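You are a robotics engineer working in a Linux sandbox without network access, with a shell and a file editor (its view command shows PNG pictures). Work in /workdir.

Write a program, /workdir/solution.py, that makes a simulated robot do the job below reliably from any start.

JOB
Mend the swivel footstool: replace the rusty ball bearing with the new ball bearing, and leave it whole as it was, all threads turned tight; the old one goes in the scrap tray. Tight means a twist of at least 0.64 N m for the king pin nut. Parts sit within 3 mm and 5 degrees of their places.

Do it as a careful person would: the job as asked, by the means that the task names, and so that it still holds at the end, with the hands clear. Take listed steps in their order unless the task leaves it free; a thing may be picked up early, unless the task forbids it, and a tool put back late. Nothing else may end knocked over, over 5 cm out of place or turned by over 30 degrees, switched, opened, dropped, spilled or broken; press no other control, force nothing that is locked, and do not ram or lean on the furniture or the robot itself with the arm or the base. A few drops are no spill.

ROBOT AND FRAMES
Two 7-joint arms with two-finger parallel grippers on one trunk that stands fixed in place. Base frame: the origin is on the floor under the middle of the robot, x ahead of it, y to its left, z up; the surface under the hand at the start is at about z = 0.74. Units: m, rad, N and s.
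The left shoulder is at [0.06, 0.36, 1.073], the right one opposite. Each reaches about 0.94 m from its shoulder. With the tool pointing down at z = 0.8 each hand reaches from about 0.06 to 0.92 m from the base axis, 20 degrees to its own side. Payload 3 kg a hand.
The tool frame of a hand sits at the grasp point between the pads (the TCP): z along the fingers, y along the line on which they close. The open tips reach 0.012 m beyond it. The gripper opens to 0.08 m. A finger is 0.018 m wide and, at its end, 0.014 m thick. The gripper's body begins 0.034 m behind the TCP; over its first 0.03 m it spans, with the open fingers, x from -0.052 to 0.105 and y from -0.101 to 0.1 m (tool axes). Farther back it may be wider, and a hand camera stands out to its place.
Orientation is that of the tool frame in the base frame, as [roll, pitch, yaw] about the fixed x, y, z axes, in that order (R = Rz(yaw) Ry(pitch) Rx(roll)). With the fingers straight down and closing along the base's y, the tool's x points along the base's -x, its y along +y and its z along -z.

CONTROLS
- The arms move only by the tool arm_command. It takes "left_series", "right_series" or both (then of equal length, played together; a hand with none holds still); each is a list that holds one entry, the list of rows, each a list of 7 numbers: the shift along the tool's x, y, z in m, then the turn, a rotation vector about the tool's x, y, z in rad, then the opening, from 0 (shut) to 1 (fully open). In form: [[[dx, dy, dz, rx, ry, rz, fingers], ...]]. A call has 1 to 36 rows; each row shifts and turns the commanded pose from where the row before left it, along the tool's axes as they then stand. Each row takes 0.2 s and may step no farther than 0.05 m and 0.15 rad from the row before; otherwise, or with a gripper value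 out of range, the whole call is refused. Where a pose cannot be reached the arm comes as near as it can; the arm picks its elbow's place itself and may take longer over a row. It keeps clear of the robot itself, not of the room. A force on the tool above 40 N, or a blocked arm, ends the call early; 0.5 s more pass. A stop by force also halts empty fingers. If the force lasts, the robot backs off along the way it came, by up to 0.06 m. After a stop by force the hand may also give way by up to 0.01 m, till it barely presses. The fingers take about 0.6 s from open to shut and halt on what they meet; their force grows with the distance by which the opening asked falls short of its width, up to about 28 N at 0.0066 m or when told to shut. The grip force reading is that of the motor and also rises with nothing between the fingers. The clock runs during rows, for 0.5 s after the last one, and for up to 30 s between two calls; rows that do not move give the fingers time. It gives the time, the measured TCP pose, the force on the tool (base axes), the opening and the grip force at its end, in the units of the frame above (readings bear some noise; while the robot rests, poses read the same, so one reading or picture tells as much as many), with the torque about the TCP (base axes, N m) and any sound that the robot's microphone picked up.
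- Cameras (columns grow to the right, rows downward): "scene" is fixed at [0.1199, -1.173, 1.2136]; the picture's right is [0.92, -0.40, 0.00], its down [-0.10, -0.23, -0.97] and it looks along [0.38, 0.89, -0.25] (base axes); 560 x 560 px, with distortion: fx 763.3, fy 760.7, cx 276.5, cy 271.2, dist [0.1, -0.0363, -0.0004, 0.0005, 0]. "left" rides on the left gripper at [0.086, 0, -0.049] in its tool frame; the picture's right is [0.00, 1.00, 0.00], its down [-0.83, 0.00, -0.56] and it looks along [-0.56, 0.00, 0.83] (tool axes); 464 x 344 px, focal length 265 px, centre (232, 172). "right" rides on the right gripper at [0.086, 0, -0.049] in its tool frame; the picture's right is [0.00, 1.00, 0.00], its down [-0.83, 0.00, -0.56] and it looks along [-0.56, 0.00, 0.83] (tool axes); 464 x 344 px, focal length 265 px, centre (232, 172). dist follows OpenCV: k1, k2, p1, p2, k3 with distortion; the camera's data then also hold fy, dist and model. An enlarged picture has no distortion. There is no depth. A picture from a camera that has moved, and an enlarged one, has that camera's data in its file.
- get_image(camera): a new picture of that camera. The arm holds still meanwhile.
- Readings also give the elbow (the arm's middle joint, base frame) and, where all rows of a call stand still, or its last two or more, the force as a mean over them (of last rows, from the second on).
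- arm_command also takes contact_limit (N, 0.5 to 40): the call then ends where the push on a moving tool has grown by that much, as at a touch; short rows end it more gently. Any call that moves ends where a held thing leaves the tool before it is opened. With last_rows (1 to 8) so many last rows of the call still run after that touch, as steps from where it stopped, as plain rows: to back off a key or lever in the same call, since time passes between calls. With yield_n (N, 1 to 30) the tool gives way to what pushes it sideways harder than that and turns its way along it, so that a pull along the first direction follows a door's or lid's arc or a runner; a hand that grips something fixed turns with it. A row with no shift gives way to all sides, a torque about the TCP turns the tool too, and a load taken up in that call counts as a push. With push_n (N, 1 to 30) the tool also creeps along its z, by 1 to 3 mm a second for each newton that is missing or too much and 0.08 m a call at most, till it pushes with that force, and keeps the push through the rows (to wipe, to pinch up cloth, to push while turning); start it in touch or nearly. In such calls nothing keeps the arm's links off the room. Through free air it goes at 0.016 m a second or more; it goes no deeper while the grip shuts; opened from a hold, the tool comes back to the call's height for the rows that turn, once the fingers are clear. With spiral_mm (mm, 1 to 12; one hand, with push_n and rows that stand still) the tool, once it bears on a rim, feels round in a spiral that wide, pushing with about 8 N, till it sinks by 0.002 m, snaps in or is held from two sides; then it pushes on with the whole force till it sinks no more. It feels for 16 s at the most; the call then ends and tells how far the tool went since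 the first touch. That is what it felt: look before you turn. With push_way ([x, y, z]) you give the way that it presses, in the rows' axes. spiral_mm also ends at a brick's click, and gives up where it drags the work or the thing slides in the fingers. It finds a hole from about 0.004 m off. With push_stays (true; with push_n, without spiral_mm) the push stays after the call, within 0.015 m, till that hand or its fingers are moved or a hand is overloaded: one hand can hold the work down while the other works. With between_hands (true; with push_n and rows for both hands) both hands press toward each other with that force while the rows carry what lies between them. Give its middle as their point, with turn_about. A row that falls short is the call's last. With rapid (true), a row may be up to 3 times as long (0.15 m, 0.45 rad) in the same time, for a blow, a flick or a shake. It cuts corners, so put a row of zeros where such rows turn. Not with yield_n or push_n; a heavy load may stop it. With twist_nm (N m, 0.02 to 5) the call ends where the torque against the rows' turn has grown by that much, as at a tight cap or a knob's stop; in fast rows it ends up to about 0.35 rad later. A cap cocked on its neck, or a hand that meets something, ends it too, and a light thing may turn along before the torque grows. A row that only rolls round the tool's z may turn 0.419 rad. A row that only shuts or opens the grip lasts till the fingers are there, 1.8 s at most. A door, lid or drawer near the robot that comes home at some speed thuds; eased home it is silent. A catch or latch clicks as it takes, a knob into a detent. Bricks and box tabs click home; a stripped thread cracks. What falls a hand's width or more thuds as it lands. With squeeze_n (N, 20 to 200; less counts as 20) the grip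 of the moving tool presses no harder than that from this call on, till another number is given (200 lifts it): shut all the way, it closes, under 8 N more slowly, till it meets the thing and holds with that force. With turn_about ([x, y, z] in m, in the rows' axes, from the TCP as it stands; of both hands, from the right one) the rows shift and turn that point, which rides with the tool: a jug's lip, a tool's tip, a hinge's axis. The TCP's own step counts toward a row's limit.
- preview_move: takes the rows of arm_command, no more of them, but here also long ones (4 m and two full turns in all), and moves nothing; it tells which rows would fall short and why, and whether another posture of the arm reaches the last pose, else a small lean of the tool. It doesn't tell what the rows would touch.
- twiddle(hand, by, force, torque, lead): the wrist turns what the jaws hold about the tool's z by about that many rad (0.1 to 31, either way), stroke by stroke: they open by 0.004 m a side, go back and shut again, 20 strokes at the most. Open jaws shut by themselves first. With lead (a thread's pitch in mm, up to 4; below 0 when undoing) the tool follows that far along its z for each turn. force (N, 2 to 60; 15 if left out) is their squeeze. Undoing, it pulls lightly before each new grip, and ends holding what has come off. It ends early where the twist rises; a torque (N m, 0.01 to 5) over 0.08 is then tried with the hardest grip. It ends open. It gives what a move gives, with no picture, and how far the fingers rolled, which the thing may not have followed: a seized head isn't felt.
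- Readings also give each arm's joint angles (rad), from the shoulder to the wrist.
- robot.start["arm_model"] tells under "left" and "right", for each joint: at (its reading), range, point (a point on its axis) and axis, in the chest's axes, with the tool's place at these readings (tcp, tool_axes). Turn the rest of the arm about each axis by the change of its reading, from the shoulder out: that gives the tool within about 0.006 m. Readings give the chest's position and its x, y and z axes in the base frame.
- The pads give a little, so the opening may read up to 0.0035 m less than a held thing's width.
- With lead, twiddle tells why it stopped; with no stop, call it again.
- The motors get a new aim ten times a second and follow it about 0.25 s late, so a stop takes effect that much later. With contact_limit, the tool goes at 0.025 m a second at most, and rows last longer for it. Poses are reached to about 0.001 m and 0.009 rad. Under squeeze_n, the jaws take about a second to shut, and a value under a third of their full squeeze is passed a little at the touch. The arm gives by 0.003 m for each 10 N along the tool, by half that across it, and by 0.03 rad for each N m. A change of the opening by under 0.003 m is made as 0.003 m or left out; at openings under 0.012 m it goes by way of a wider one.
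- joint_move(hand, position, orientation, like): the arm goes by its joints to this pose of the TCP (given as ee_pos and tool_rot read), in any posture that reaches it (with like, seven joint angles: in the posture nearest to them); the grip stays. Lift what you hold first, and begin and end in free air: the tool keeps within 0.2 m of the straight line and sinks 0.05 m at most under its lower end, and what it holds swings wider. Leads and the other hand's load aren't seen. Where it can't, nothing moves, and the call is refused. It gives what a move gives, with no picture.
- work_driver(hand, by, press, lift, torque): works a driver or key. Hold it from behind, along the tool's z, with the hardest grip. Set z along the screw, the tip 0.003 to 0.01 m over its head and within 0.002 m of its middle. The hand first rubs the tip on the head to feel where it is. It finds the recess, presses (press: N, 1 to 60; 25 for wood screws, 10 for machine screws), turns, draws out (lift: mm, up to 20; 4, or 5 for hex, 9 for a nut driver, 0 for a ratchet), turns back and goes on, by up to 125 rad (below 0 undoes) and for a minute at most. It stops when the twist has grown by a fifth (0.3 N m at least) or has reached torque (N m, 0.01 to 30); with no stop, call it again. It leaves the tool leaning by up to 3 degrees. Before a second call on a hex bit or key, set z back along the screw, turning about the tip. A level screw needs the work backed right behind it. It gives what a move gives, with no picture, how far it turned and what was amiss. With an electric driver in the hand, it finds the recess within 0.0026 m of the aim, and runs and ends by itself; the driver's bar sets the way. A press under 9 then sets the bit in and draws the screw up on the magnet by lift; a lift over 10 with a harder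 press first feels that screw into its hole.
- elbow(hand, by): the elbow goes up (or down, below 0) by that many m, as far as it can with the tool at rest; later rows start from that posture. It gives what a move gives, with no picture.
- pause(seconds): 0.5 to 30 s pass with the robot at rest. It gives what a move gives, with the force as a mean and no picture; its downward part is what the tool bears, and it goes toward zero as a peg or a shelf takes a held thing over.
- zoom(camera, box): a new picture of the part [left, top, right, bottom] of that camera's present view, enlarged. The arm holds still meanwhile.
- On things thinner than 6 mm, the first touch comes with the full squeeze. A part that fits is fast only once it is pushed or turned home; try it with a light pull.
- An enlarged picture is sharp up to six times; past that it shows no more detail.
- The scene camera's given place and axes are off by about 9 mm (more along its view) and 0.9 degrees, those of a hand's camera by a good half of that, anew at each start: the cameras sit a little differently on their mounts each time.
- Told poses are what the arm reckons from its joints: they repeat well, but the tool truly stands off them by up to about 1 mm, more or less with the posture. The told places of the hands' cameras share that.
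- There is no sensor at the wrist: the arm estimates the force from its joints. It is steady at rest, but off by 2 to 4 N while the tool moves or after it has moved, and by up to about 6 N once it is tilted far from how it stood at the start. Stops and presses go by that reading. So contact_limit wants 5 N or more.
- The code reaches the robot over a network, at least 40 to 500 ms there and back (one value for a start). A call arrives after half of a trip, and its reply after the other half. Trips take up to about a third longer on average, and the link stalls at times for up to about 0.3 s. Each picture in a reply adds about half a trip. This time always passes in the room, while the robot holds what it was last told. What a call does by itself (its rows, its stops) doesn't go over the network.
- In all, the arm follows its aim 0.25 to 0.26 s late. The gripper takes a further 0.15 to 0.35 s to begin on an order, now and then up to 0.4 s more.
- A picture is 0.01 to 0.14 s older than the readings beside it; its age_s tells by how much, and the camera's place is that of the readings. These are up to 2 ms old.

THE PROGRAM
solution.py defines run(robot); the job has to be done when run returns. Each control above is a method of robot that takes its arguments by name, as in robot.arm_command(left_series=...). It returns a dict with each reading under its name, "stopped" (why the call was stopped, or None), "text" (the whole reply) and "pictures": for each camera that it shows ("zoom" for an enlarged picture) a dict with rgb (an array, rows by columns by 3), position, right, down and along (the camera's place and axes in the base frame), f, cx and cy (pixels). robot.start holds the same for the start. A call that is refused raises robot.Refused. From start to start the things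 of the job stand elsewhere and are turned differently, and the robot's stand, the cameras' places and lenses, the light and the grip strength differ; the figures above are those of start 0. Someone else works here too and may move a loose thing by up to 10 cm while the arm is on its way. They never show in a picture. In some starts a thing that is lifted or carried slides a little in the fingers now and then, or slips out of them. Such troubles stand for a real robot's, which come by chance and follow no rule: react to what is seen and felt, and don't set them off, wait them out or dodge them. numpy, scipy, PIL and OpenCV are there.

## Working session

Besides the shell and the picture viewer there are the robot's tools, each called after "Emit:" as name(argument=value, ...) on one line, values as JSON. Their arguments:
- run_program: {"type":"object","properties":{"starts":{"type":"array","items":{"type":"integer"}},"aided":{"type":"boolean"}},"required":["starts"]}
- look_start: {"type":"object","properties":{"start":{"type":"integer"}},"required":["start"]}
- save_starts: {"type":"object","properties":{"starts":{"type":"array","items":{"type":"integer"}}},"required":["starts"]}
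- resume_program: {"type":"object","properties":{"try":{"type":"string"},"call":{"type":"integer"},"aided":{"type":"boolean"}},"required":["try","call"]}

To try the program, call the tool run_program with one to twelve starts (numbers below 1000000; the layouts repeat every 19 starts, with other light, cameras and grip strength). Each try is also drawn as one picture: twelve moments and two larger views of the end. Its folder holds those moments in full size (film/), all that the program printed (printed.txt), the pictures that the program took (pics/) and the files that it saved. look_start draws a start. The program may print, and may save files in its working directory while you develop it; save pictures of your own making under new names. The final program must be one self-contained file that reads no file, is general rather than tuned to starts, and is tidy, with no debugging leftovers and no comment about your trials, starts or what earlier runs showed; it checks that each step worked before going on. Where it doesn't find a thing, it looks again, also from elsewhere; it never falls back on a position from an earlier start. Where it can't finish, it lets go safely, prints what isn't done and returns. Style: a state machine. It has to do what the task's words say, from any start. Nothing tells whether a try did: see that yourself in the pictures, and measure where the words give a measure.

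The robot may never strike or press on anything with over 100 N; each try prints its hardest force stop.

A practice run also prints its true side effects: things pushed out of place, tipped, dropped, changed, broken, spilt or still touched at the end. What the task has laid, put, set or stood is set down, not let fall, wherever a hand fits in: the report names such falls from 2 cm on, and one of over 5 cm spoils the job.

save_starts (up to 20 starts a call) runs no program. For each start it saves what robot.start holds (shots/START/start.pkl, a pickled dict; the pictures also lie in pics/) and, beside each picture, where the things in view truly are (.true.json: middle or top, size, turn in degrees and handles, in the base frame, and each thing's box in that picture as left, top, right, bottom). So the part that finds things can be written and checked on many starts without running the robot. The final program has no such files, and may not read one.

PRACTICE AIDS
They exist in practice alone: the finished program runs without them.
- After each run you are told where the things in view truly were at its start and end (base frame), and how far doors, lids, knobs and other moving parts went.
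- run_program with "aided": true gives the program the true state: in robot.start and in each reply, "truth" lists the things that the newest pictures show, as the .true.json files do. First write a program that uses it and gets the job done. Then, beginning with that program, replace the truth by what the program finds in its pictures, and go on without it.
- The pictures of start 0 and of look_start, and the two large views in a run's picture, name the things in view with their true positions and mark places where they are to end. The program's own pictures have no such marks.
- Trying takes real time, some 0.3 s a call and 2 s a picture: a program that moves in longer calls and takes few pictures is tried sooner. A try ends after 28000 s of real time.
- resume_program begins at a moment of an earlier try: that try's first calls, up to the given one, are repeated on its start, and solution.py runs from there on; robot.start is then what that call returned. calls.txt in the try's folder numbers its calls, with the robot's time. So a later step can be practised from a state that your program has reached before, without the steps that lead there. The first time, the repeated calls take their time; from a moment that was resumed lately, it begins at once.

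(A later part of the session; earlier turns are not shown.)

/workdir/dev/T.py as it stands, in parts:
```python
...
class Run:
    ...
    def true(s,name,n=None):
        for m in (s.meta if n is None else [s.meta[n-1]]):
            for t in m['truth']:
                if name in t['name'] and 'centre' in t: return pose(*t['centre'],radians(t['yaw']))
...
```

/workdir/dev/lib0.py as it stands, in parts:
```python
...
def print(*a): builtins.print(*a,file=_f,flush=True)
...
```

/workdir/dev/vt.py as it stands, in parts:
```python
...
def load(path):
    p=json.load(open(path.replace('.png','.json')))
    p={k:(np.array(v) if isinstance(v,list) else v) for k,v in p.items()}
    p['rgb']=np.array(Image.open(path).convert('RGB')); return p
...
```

```bash
cd /workdir && sed -n 330,640p src/p6_job.py; cat dev/dbg.py
```

```text
    def fit_seat(self):
        """Lowers the seat's pegs into the cross, and swivels it back to how it stood."""
        arm, seat = self.left, self.seat
        if self.is_seated(seat) and arm.load is None:
            return self.swivel_seat
        if arm.load is None and not seat.on_stool:
            self.seat_yaw = self.base_yaw() + self.seat_on_base
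            self.sight_cross()
        yaw = self.seat_yaw + wrap(yaw_of(self.cross.place) - self.seat_yaw, pi / 2)
        place = raised(self.cross.place, seat.seated - self.cross.seated)
        place = pose(*place[:2, 3], self.seat_of(seat)[2, 3], yaw)
        self.fetch(arm, seat, [place, self.seat_of(seat, self.seat_yaw)])
        self.use(arm, raised(place @ inverse(arm.held), 0.04))
        self.check_grip(arm)
        try:
            self.lower_into_place(place, 0.012)
        except Lost:
            raise
        except Setback:
            self.put_aside(arm)
            raise
        seat.place, seat.on_stool = level(arm.pose @ arm.held), True
        return self.swivel_seat

    def swivel_seat(self):
        arm, seat = self.left, self.seat
        turned = self.seat_of(seat, self.seat_yaw)
        if arm.load or abs(wrap(yaw_of(seat.place) - self.seat_yaw)) > radians(2.5):
            self.fetch(arm, seat, [turned], lift=False)
            turn = turned @ inverse(self.seat_of(seat, yaw_of(seat.place)))
            arm.go(turn @ arm.aim)
            self.release(arm)
            self.confirm(arm, seat)
            return self.fit_seat
        return self.finish

    def finish(self):
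        for arm in self.arms:
            self.park(arm)
        print("The footstool is mended.")
        return None

    # ---- the spanner

    def steadying_pose(self):
        """Where the right hand's fingertips rest on the cross."""
        arm, cross = self.right, self.cross.place
        toward = bearing_to(cross[:3, 3], arm.shoulder)
        way = toward + wrap(yaw_of(cross) - toward, pi / 2)
        point = transform(pose(*cross[:3, 3], way), (PRESS_RADIUS, 0, 0.015))
        hands = [self.over(arm, point, 0.0) @ pose(pitch=-radians(lean)) for lean in (38, 45, 52)]
        return next((hand for hand in hands if arm.stretch(hand) < 0.69), hands[-1])

    def spanner_hand(self, side, swing=0.0, back=0.0, up=0.0):
        """The hand's pose with the jaw on one of the nut's six sides, swung round it, drawn back or lifted."""
        jaw = self.nut.place @ pose(z=up, yaw=pi / 6 + side * pi / 3 + swing) @ pose(-back)
        return jaw @ pose(yaw=-JAW_TURN) @ pose(pitch=radians(1.5)) @ inverse(self.left.held)

    def plan_stroke(self, swing):
        """The side of the nut to work from, and how much of the swing the arms allow from there.

        A stroke is best when it is long enough, and pushes the stool along the steadied arm of the cross.
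        """
        arm, nut = self.left, self.nut.place[:3, 3]
        steadied = bearing_to(nut, self.steadying_pose()[:3, 3])

        def handle(side, angle):
            return wrap(bearing_to(nut, self.spanner_hand(side, angle)[:3, 3]) - steadied - pi)

        def possible(side, angle):
            return -radians(65) < handle(side, angle) < radians(82) and all(
                arm.reaches(self.spanner_hand(side, angle, back), 0.71, 0.06) for back in (0.0, 0.024))

        strokes = []
        for side in range(6):
            angles = list(takewhile(lambda angle: possible(side, angle), np.linspace(0, swing, 21)))
            if len(angles) > 5:
                strokes.append((min(len(angles), 14), abs(handle(side, angles[5])), side, angles[-1]))
        log("strokes", [(s[0], round(math.degrees(handle(s[2], 0))), round(math.degrees(s[3]))) for s in strokes])  #dbg
        if not strokes:
            raise Stuck("the spanner cannot be brought to the nut")
        return max(strokes)[2:]

    def sight_nut(self):
        return self.sight_axis(self.nut, self.nut.place[2, 3] - self.stool[2, 3], LYING)

    def ready_spanner(self, swing):
        """Brings the spanner's jaw over the nut; gives the side to work from and the swing that it allows."""
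        arm = self.left
        if arm.load is None:
            self.sight_cross()
        self.fetch(arm, self.spanner)
        _checkpoint(self)  #dbg
        self.use(arm, self.spanner_hand(self.plan_stroke(swing)[0], up=0.03))
        if not self.check_grip(arm) or tilt_of(arm.held) > radians(12):
            self.put_aside(arm)
            raise Setback("the spanner sits badly in the fingers")
        self.sight_nut()
        return self.plan_stroke(swing)

    def seat_jaw(self, side):
        """Slides the jaw onto the nut, weaving a little so that its tips find the flats."""
        arm = self.left
        self.travel(arm, self.spanner_hand(side, 0, 0.024, 0.015))
        self.check_grip(arm)
        arm.settle(self.spanner_hand(side, 0, 0.024, 0.004), 0.001)
        arm.settle(self.spanner_hand(side, 0, 0.022), 0.0005)
        ahead = (self.spanner_hand(side) - self.spanner_hand(side, 0, 1.0))[:3, 3]
        across = np.cross([0, 0, 1], ahead)

        def missing():
            return (self.spanner_hand(side) - arm.pose)[:3, 3] @ ahead

        for sway in (0.0012, 0.002, 0.0025):
            start, rest = arm.aim, missing() - 0.011
            arm.play([pose(*(ahead * rest * k / 20 + across * sway * math.sin(k * pi / 2))) @ start
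                      for k in range(1, 21)], contact_limit=10.0)
            log("weave %.1f" % (1000 * missing()), arm.force)  #dbg
            if missing() < 0.0135:
                break
            arm.settle(self.spanner_hand(side, 0, 0.021), 0.0005)
        for _ in range(2):
            if missing() > 0.0015:
                arm.feel(ahead * (missing() - 0.0003), 8.0)
        log("jaw in %.1f" % (1000 * missing()), arm.force)  #dbg

    def jaw_on_nut(self):
        """Tells whether the picture shows the nut well inside the jaw, and square with it."""
        arm = self.left
        held = self.sight_load(arm)
        if held is None:
            return False
        jaw = inverse(self.sight_nut()) @ arm.pose @ held @ pose(yaw=JAW_TURN)
        log("jaw offset", 1000 * jaw[:3, 3], "turn %.1f" % math.degrees(wrap(yaw_of(jaw) - pi / 6, pi / 3)))  #dbg
        return (np.linalg.norm(jaw[:2, 3]) < 0.0035 and abs(jaw[2, 3]) < 0.005
                and abs(wrap(yaw_of(jaw) - pi / 6, pi / 3)) < radians(8))

    def draw_jaw(self):
        arm = self.left
        jaw = level(arm.pose @ arm.held) @ pose(yaw=JAW_TURN)
        arm.go(pose(*(-0.008 * jaw[:3, 0])) @ raised(arm.aim, 0.002), 0.003)
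        arm.go(raised(arm.aim, 0.03), 0.005)

    def steady_stool(self, swing):
        """Presses on the cross with the right hand, down and against the push that the spanner will give."""
        arm, hand = self.right, self.steadying_pose()
        arm.opening = 0.005
        self.travel(arm, pose(*(-0.08 * level(hand)[:3, 0])) @ raised(hand, 0.07))
        arm.go(raised(hand, 0.008))
        for _ in range(2):
            touched = arm.feel_to(hand[2, 3] - 0.014)
            if arm.pose[2, 3] < hand[2, 3] + 0.003:
                break
        log("steady", touched, fmt(arm.pose), fmt(hand), arm.stretch(hand))  #dbg
        if not touched:
            raise Setback("the right hand missed the cross")
        axis = self.nut.place[:3, 3]
        outward = pose(yaw=bearing_to(axis, hand[:3, 3]))[:3, 0]
        push = pose(yaw=bearing_to(axis, self.left.pose[:3, 3]) + math.copysign(pi / 2, swing) + swing / 4)[:3, 0]
        wanted = np.r_[arm.force[:2], PRESS] + 9.0 * (push @ outward) * outward
        for _ in range(3):
            lack = wanted - arm.force
            arm.go(pose(*(-(lack @ outward) * outward / 3000 - [0, 0, lack[2] / 1700])) @ arm.aim, 0.002)
            log("press", arm.force, wanted, fmt(arm.pose), fmt(arm.aim))  #dbg

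    def leave_stool(self):
        arm = self.right
        if self.stool is not None and distance(arm.pose, self.stool) < 0.12 and tilt_of(arm.pose) > radians(30):
            arm.go(raised(arm.pose, 0.01), 0.004)
            arm.go(pose(*(-0.15 * level(arm.aim)[:3, 0])) @ raised(arm.aim, 0.07))

    def swing_spanner(self, swing, limit):
        """Swings the spanner round the nut and eases off again; gives the twist at the stroke's end.

        The stroke ends early where the twist reaches the limit, or the shank prises the fingers apart.
        """
        arm, axis = self.left, pose(*self.nut.place[:3, 3])
        start, way = arm.aim, np.sign(swing)
        arm.play([start] * 2)
        force, torque, width = arm.force, arm.torque, arm.width
        twists, angle = [0.0], 0.0
        widths = []  #dbg
        while angle < abs(swing) and np.mean(twists[-2:]) < limit and arm.width < width + 0.003:
            angle = min(abs(swing), angle + (0.03 if twists[-1] > limit - 0.4 else 0.06))
            if arm.play([axis @ pose(yaw=way * angle) @ inverse(axis) @ start]):
                raise Setback("the spanner's stroke was stopped")
            moment = arm.torque - torque + np.cross(arm.pose[:3, 3] - axis[:3, 3], arm.force - force)
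            twists.append(-way * moment[2])
            widths.append(1000 * (arm.width - width))  #dbg
        log("twists", np.array(twists), "to %.1f°" % math.degrees(angle), "right", self.right.force, "widths", np.array(widths))  #dbg
        eased = axis @ pose(yaw=-way * 0.025 * max(twists[-1], 0.5)) @ inverse(axis) @ arm.pose
        arm.go(eased @ pose(yaw=-way * (arm.width - width) / self.spanner.width), 0.003)
        log("eased", arm.width, arm.force - force, arm.torque - torque)  #dbg
        return np.mean(twists[-2:])

    def work_spanner(self, swing, limit):
        """One stroke of the spanner on the steadied stool; gives the twist at its end."""
        side, allowed = self.ready_spanner(swing)
        try:
            self.seat_jaw(side)
            if not self.jaw_on_nut():
                raise Setback("the jaw did not go onto the nut")
            self.steady_stool(swing)
            twist = self.swing_spanner(allowed, limit)
            if not self.jaw_on_nut():
                raise Setback("the jaw came off the nut")
        finally:
            self.leave_stool()
            if self.left.load:
                self.draw_jaw()
        return twist

    # ---- the nut between the fingers

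    def twiddle(self, turn, **options):
        arm = self.left
        reply = self.robot.twiddle(hand=arm.side, by=turn, lead=math.copysign(PITCH * 1000, turn), force=20, **options)
        arm.take_reply(reply)
        arm.aim, arm.opening = arm.pose, arm.width
        log("twiddle", turn, fmt(arm.pose), arm.width, arm.squeeze, reply["stopped"], reply.get("fingers rolled"), reply.get("strokes"))  #dbg
        return reply["stopped"]

    def nut_height(self, expected):
        """Measures how far the nut stands over its seat on the king pin."""
        arm, nut = self.left, self.nut
        arm.opening = nut.width + 0.012
        self.use(arm, self.over_pin(0.045))
        return self.sight_axis(nut, expected, LYING, np.arange(-0.004, 0.0041, 0.002))[2, 3] - self.stool[2, 3]

    def fingers_round_nut(self, deeper):
        """Lowers the open fingers round the nut, deeper if there is room; gives its height over its seat."""
        arm, nut = self.left, self.nut
        height = self.nut_height(nut.place[2, 3] - self.stool[2, 3])
        hand = raised(arm.gripping(*self.plan_grip(arm, nut)), -np.clip(height, 0.0, deeper))
        arm.settle(raised(hand, 0.013))
        self.lower_fingers(arm, nut, hand)
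        return height

    # ---- states: when things go wrong

    def count_setback(self, reason, weight=1.0):
        log("SETBACK", reason)  #dbg
        self.setbacks += weight
        if self.setbacks > 12:
            raise Stuck(reason)

    def recover(self):
        """Takes empty hands clear, finds what has gone missing, and goes back to the interrupted state."""
        self.leave_stool()
        for arm in self.arms:
            if not arm.load and arm.pose[2, 3] < 0.93:
                arm.set_fingers(max(arm.opening, arm.width + 0.012))
                arm.go(raised(arm.aim, 0.03), 0.008)
        for thing in self.things:
            if thing.place is None and thing.last_seen is not None and all(arm.load is not thing for arm in self.arms):
                if not self.lies_on_stool(thing):
                    self.search(thing)
                    if thing.on_stool and self.stool is not None:
                        self.follow_stool(thing.place)
        return self.interrupted

    def lies_on_stool(self, thing):
        """Looks whether a part that went missing over the stool has come to rest on it."""
        if self.stool is None or thing.seated is None or distance(thing.last_seen, self.stool) > 0.05:
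            return False
        arm = self.left
        if not arm.load:
            arm.opening = arm.FULL_OPENING
        self.use(arm, self.over_pin(thing.seated + thing.standoff + 0.04))
        found = self.sight(arm, thing, self.seat_of(thing), 0.012, None, ROUGHLY, None, (0.0, 0.004, 0.008, 0.012))
        if found and distance(found.place, self.stool) < 0.015:
            thing.place, thing.on_stool = level(found.place), True
        return thing.place is not None

    def give_up(self, reason):
        """Lays down what is in hand, takes the hands clear and tells what is not done."""
        for arm in self.arms:
            for step in (self.put_aside, self.park):
                try:
                    if arm.load or step == self.park:
                        step(arm)
                except (Setback, Stuck, self.robot.Refused):
                    pass
        steps = {"the rusty bearing is not in the tray": self.is_scrapped(),
                 "the new bearing is not in the stool": self.new.on_stool,
                 "the nut is not tightened": self.nut_tight,
                 "the seat is not back on": self.nut_tight and self.seat.on_stool}
        print(f"Stopped, since {reason}. Not done:", "; ".join(text for text, done in steps.items() if not done))


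def run(robot):
    job = Job(robot)
    DBG.job = job  #dbg
    state = job.survey
    state = _resume(job, state)  #dbg
    try:
        while state:
            _state(job, state)  #dbg
            try:
                state = state()
            except (Setback, robot.Refused) as setback:
                job.count_setback(setback)
                if state != job.recover:
                    job.interrupted, state = state, job.recover
    except Stuck as reason:
        log("STUCK", reason)  #dbg
        job.give_up(reason)
np.set_printoptions(precision=2, suppress=True, linewidth=200)
import pickle as _pk, time as _tm
class _D:
    def __init__(s): s.reply={}; s.n=0; s.truth=[]; s.f=open('log.txt','w'); s.meta=[]; s.t0=_tm.time()
    def picture(s,reply,arm):
        s.n+=1; s.truth=reply.get('truth',[])
        p=[v for v in reply['pictures'].values()][0]
        s.meta.append(dict(n=s.n,side=arm.side,width=arm.width,mount=arm.camera.mount.copy(),on_hand=arm.camera.on_hand,position=np.array(p['position']),f=p['f'],truth=s.truth))
        _pk.dump(s.meta,open('meta.pkl','wb'))
    def true(s,name):
        return ' '.join('TRUE(%s %s° tilt %s)'%(' '.join('%.0f'%(1000*c) for c in t['centre']),t['yaw'],t['tilt']) for t in s.truth if t['name']==_NAMES.get(name) and 'centre' in t)
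_NAMES={'seat':'round wooden seat','nut':'king pin nut','cross':'seat cross','ring':'bearing ring','rusty bearing':'rusty ball bearing','new bearing':'new ball bearing','spanner':'spanner','tray':'scrap tray','base':'footstool base','king pin':'footstool base'}
DBG=_D()
def log(*a): print('%6.1f p%d'%(DBG.reply.get('time',0),DBG.n),*a,file=DBG.f,flush=True)
def fmt(T): return 'None' if T is None else '(%.1f %.1f %.1f|%.1f° t%.1f)'%(*(T[:3,3]*1000),math.degrees(yaw_of(T)),math.degrees(tilt_of(T)))
import faulthandler as _fh, traceback as _tb, resource as _rs
_fh.enable(DBG.f)
RESUME=None; STOP_AT=None; CALL0=0
_STATIC={'name','shape','height','cell','period','footprint','grips','width','standoff','seated','detail','robot','team','lookouts','things','arms','sweep','roll_sense'}
class _Proxy:
    def __init__(s,r): s._r=r; s.n=CALL0; s.start=r.start; s.Refused=r.Refused
    def __getattr__(s,k):
        f=getattr(s._r,k)
        def g(**kw):
            s.n+=1
            return f(**kw)
        return g
def _objs(job): return {**{'T'+t.name:t for t in job.things+[job.base]},**{'A'+a.side:a for a in job.arms},**{'C'+a.side:a.camera for a in job.arms},'table':job.table,'job':job}
def _state(job,state,stop=True):
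    DBG.state=state
    log('STATE',state.__name__,'call',job.robot.n,'real %.0f'%(_tm.time()-DBG.t0),'rss %d'%(_rs.getrusage(0).ru_maxrss/1000))
    objs=_objs(job); it=job.interrupted; job.interrupted=it and it.__name__; ids={id(o):k for k,o in objs.items()}
    class P(_pk.Pickler):
        def persistent_id(s,o): return ids.get(id(o))
    data={k:{a:v for a,v in o.__dict__.items() if (a not in _STATIC or (a=='width' and k[0]=='A')) and not (k=='table' and a=='points')} for k,o in objs.items()}
    with open('state_%d.pkl'%job.robot.n,'wb') as f: P(f).dump((state.__name__,data))
    job.interrupted=it
    if stop and state.__name__==STOP_AT: raise _Done()
class _Done(Exception): pass
def _resume(job,state):
    if not RESUME: return state
    objs=_objs(job)
    class U(_pk.Unpickler):
        def persistent_load(s,k): return objs[k]
    name,data=U(open(RESUME,'rb')).load()
    for k,d in data.items(): objs[k].__dict__.update(d)
    job.interrupted=job.interrupted and getattr(job,job.interrupted)
    for a in job.arms: a.read(DBG.now)
    return getattr(job,name)
_run=run
def run(robot):
    robot=_Proxy(robot); DBG.now=robot.start
    if RESUME: robot.start=_pk.load(open(RESUME.rsplit('/',1)[0]+'/start.pkl','rb'))
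    _pk.dump({k:v for k,v in robot.start.items()},open('start.pkl','wb'))
    try: _run(robot)
    except _Done: pass
    except BaseException:
        log(_tb.format_exc()); raise
    log('END real %.0f'%(_tm.time()-DBG.t0))
def _checkpoint(job): _state(job,DBG.state,False)
```

```bash
cd /workdir && cat dev/win.py dev/ed.py dev/T.py resume.sh; cat > /tmp/l.py <<'E'
import json,glob
for n in range(19):
    f=glob.glob(f'/workdir/shots/{n}/pics/*scene*.true.json')[0]
    t=json.load(open(f)); t=t['things'] if isinstance(t,dict) else t
    print(n,[(x['name'][:9],[round(c*1000) for c in x.get('centre',[0,0])[:2]],x.get('yaw')) for x in t if x['name'] in('spanner','scrap tray','new ball bearing','footstool base','round wooden seat') or 'leaf' in x['name']])
E
python3 /tmp/l.py
```

```text
exec(open('/workdir/dev/T.py').read())
class R: pass
def job(n):
    r=R(); r.start=pickle.load(open(f'/workdir/shots/{n}/start.pkl','rb')); j=Job(r)
    tr=json.load(open(glob.glob(f'/workdir/shots/{n}/**/*scene.true.json',recursive=True)[0]))
    tr=tr if isinstance(tr,list) else tr['things']
    s=[t for t in tr if t['name']=='round wooden seat'][0]
    j.stool=pose(*s['centre'][:2],0.8846); j.seat_yaw=radians(s['yaw'])
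    j.cross.place=j.seat_of(j.cross,j.working_yaw()); j.nut.place=j.seat_of(j.nut,0)
    return j
class D:
    def __getattr__(s,k): return lambda *a:None
DBG=D(); log=lambda *a:None
if __name__=='__main__':
  for n in range(19):
    j=job(n); nut=j.nut.place[:3,3]; st=bearing_to(nut,j.steadying_pose()[:3,3]); out=[]
    for L,stretch,margin in ((0.066,0.71,0.06),(0.082,0.71,0.06),(0.082,0.716,-0.22)):
        j.left.held=inverse(pose(-L,-0.0023,0.007,pi)); ok=[]
        for a in range(0,360):
            h=j.spanner_hand(0,radians(a)); hd=math.degrees(wrap(bearing_to(nut,h[:3,3])-st-pi))
            if -100<hd<110 and all(j.left.reaches(j.spanner_hand(0,radians(a),b),stretch,margin) for b in (0,0.024)): ok.append(round(hd))
        ok=np.sort(ok); segs=np.split(ok,np.where(np.diff(ok)>2)[0]+1)
        out.append(' '.join('%d..%d'%(s[0],s[-1]) for s in segs if len(s)))
    print(n,nut[:2],'steadied %.0f'%math.degrees(st),' | '.join('%-22s'%o for o in out))
def sub(f,a,b):
    f='/workdir/src/'+{'0':'p0_head.py','1':'p1_shapes.py','2':'p2_vision.py','3':'p3_arm.py','4':'p4_table.py','5':'p5_bench.py','6':'p6_job.py'}[str(f)]
    s=open(f).read(); assert s.count(a)==1,(f,s.count(a),a); open(f,'w').write(s.replace(a,b))
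import sys,glob,json,time,pickle,os
import numpy as np
from PIL import Image
np.set_printoptions(precision=3,suppress=True,linewidth=200)
exec(''.join(open(f).read() for f in sorted(glob.glob('/workdir/src/p[0-9]*.py'))))
def loadpic(path):
    p=json.load(open(path.replace('.png','.json')))
    p={k:(np.array(v) if isinstance(v,list) else v) for k,v in p.items()}
    p['rgb']=np.array(Image.open(path).convert('RGB')); return p
def mkcam(start,hand='left',mount=None):
    s=pickle.load(open(f'/workdir/shots/{start}/start.pkl','rb'))
    H=np.eye(4); H[:3,:3]=Rotation.from_euler('xyz',s[hand+'_tool_rot']).as_matrix()@np.diag([-1,1,-1]); H[:3,3]=s[hand+'_ee_pos']
    c=Camera(s['pictures'][hand],H)
    if mount is not None: c.mount=np.array(mount)
    return c
def fmt(T): 
    return '(%.1f %.1f %.1f | %.1f° tilt %.1f)'%(*(T[:3,3]*1000),math.degrees(yaw_of(T)),math.degrees(tilt_of(T)))
def overlay(view,o,T,sc=1.5,text=''):
    im=view.image.copy(); im[view.open_sight==0]*=[1,0.7,0.7]
    im=cv2.resize(im.astype(np.uint8),None,fx=sc,fy=sc,interpolation=cv2.INTER_CUBIC)
    for oo,TT in (zip(o,T) if isinstance(o,list) else [(o,T)]):
        for u in view.project(transform(TT,view.facing(oo,TT)[0])):
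            if np.abs(u).max()<3000: cv2.circle(im,(int((u[0]*sc-.5)*16),int((u[1]*sc-.5)*16)),16,(0,255,0),-1,cv2.LINE_AA,4)
    cv2.putText(im,text,(3,14),0,0.45,(255,255,0),1,cv2.LINE_AA)
    return im
def rectify(view,T,x0,x1,y0,y1,res,grid=0.01):
    x,y=np.meshgrid(np.arange(x0,x1,res),np.arange(y1,y0,-res))
    im=view.sample(view.project(transform(T,np.dstack([x,y,0*x])))).astype(np.uint8)
    if grid:
        for gx in np.arange(math.ceil(x0/grid),x1/grid):
            for gy in np.arange(math.ceil(y0/grid),y1/grid):
                cv2.circle(im,(int(round((gx*grid-x0)/res)),int(round((y1-gy*grid)/res))),1,(255,0,255) if gx and gy else (0,255,0),-1)
    return im
def sheet(ims,cols,path='/tmp/a.png'):
    h=max(i.shape[0] for i in ims); w=max(i.shape[1] for i in ims); rows=-(-len(ims)//cols)
    S=np.zeros((rows*h,cols*w,3),np.uint8)
    for k,i in enumerate(ims): S[k//cols*h:k//cols*h+i.shape[0],k%cols*w:k%cols*w+i.shape[1]]=i
    Image.fromarray(S).save(path)
class Run:
    def __init__(s,name):
        s.d=name if os.path.isdir(name) else glob.glob(f'/workdir/runs/{name}*')[0]
        s.meta=pickle.load(open(glob.glob(s.d+'/**/meta.pkl',recursive=True)[0],'rb'))
        fs=[f for f in sorted(glob.glob(s.d+'/pics/*.png'),key=lambda f:int(os.path.basename(f).split('_')[0])) if not os.path.basename(f).startswith('000_')]
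        s.fs=fs[-len(s.meta):]
    def view(s,n,mount=None):
        m=s.meta[n-1]; p=loadpic(s.fs[n-1]); assert np.abs(p['position']-m['position']).max()<1e-3,(n,s.fs[n-1])
        c=Camera.__new__(Camera); c.on_hand=m['on_hand']; c.mount=m['mount'] if mount is None else mount; c.focal=264.6; c.centre=np.array([232.,172]); c.size=np.array([464,344]); c.expected_mount=c.mount; c.mount_spread=np.array([0.001]*3+[0.004]*3)
        return View(p,c,m['width'])
    def true(s,name,n=None):
        for m in (s.meta if n is None else [s.meta[n-1]]):
            for t in m['truth']:
                if name in t['name'] and 'centre' in t: return pose(*t['centre'],radians(t['yaw']))
def pics(run,ns,cols=4,sc=0.8):
    r=Run(run); ims=[]
    for n in ns:
        im=cv2.resize(np.array(Image.open(r.fs[n-1]).convert('RGB')),None,fx=sc,fy=sc,interpolation=cv2.INTER_AREA); cv2.putText(im,str(n),(3,16),0,0.55,(255,255,0),1,cv2.LINE_AA); ims.append(im)
    sheet(ims,cols)
#!/bin/bash
# ./resume.sh run call [stop_state] [extra]
cd /workdir
d=$(ls -d /workdir/runs/$1*); echo "RESUME='$d/state_$2.pkl'; CALL0=$2; STOP_AT='$3'" > /tmp/res.py
[ -n "$4" ] && cat $4 >> /tmp/res.py
./build.sh /tmp/res.py
0 [('footstool', [582, 161], -78.0), ('new ball ', [629, -108], -116.0), ('round woo', [582, 161], -78.0), ('spanner', [495, -210], -111.0), ('scrap tra', [640, -254], -83.0), ('leaflet', [823, -259], -89.0)]
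1 [('footstool', [572, 247], 5.0), ('new ball ', [743, 10], -92.0), ('round woo', [572, 247], 5.0), ('spanner', [587, -32], -85.0), ('scrap tra', [715, -127], -86.0)]
2 [('footstool', [785, 167], -19.0), ('new ball ', [701, -126], -69.0), ('round woo', [785, 167], -19.0), ('scrap tra', [677, -242], -90.0), ('spanner', [556, -200], -75.0), ('leaflet', [897, -273], -91.0)]
3 [('footstool', [606, 281], -8.0), ('new ball ', [717, 13], -103.0), ('round woo', [606, 281], -8.0), ('spanner', [587, -25], -109.0), ('scrap tra', [711, -140], -92.0)]
4 [('footstool', [677, 190], -85.0), ('new ball ', [762, -62], -79.0), ('round woo', [677, 190], -85.0), ('spanner', [609, -216], -56.0), ('scrap tra', [794, -293], -103.0)]
5 [('footstool', [770, 299], -82.0), ('new ball ', [767, -19], -123.0), ('round woo', [770, 299], -82.0), ('spanner', [618, -84], -79.0)]
6 [('footstool', [579, 332], -44.0), ('new ball ', [632, 56], -81.0), ('round woo', [579, 332], -44.0), ('spanner', [510, -7], -79.0), ('leaflet', [837, -138], -95.0), ('scrap tra', [640, -137], -97.0)]
7 [('footstool', [585, 172], -20.0), ('new ball ', [690, -76], -119.0), ('round woo', [585, 172], -20.0), ('spanner', [578, -211], -86.0), ('scrap tra', [692, -275], -99.0)]
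8 [('footstool', [589, 230], -43.0), ('new ball ', [599, -97], -106.0), ('round woo', [589, 230], -43.0), ('spanner', [507, -103], -81.0)]
9 [('footstool', [682, 331], -91.0), ('new ball ', [793, 135], -85.0), ('round woo', [682, 331], -91.0), ('spanner', [613, -30], -82.0), ('scrap tra', [737, -62], -93.0)]
10 [('footstool', [641, 352], -121.0), ('new ball ', [699, 80], -105.0), ('round woo', [641, 352], -121.0), ('spanner', [579, 14], -117.0), ('scrap tra', [755, -107], -104.0)]
11 [('footstool', [684, 239], -82.0), ('new ball ', [624, -63], -105.0), ('round woo', [684, 239], -82.0), ('spanner', [497, -76], -66.0), ('scrap tra', [708, -272], -91.0)]
12 [('footstool', [683, 345], -93.0), ('new ball ', [755, 24], -76.0), ('round woo', [683, 345], -93.0), ('spanner', [590, 31], -106.0), ('scrap tra', [737, -114], -110.0)]
13 [('footstool', [584, 256], -39.0), ('new ball ', [701, -5], -67.0), ('round woo', [584, 256], -39.0), ('leaflet', [874, -224], -92.0), ('scrap tra', [661, -246], -98.0)]
14 [('footstool', [684, 153], -62.0), ('new ball ', [613, -140], -52.0), ('round woo', [684, 153], -62.0), ('scrap tra', [692, -266], -106.0), ('spanner', [528, -183], -88.0), ('leaflet', [896, -272], -82.0)]
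15 [('footstool', [797, 282], 12.0), ('new ball ', [764, 39], -112.0), ('round woo', [797, 282], 12.0), ('spanner', [626, -50], -94.0)]
16 [('footstool', [634, 318], -50.0), ('new ball ', [700, 45], -82.0), ('round woo', [634, 318], -50.0), ('spanner', [551, -16], -60.0), ('scrap tra', [707, -99], -91.0)]
17 [('footstool', [719, 366], -68.0), ('new ball ', [792, 119], -115.0), ('round woo', [719, 366], -68.0), ('spanner', [602, 21], -102.0)]
18 [('footstool', [799, 236], -6.0), ('new ball ', [750, -55], -107.0), ('round woo', [799, 236], -6.0), ('spanner', [618, -192], -83.0)]
```

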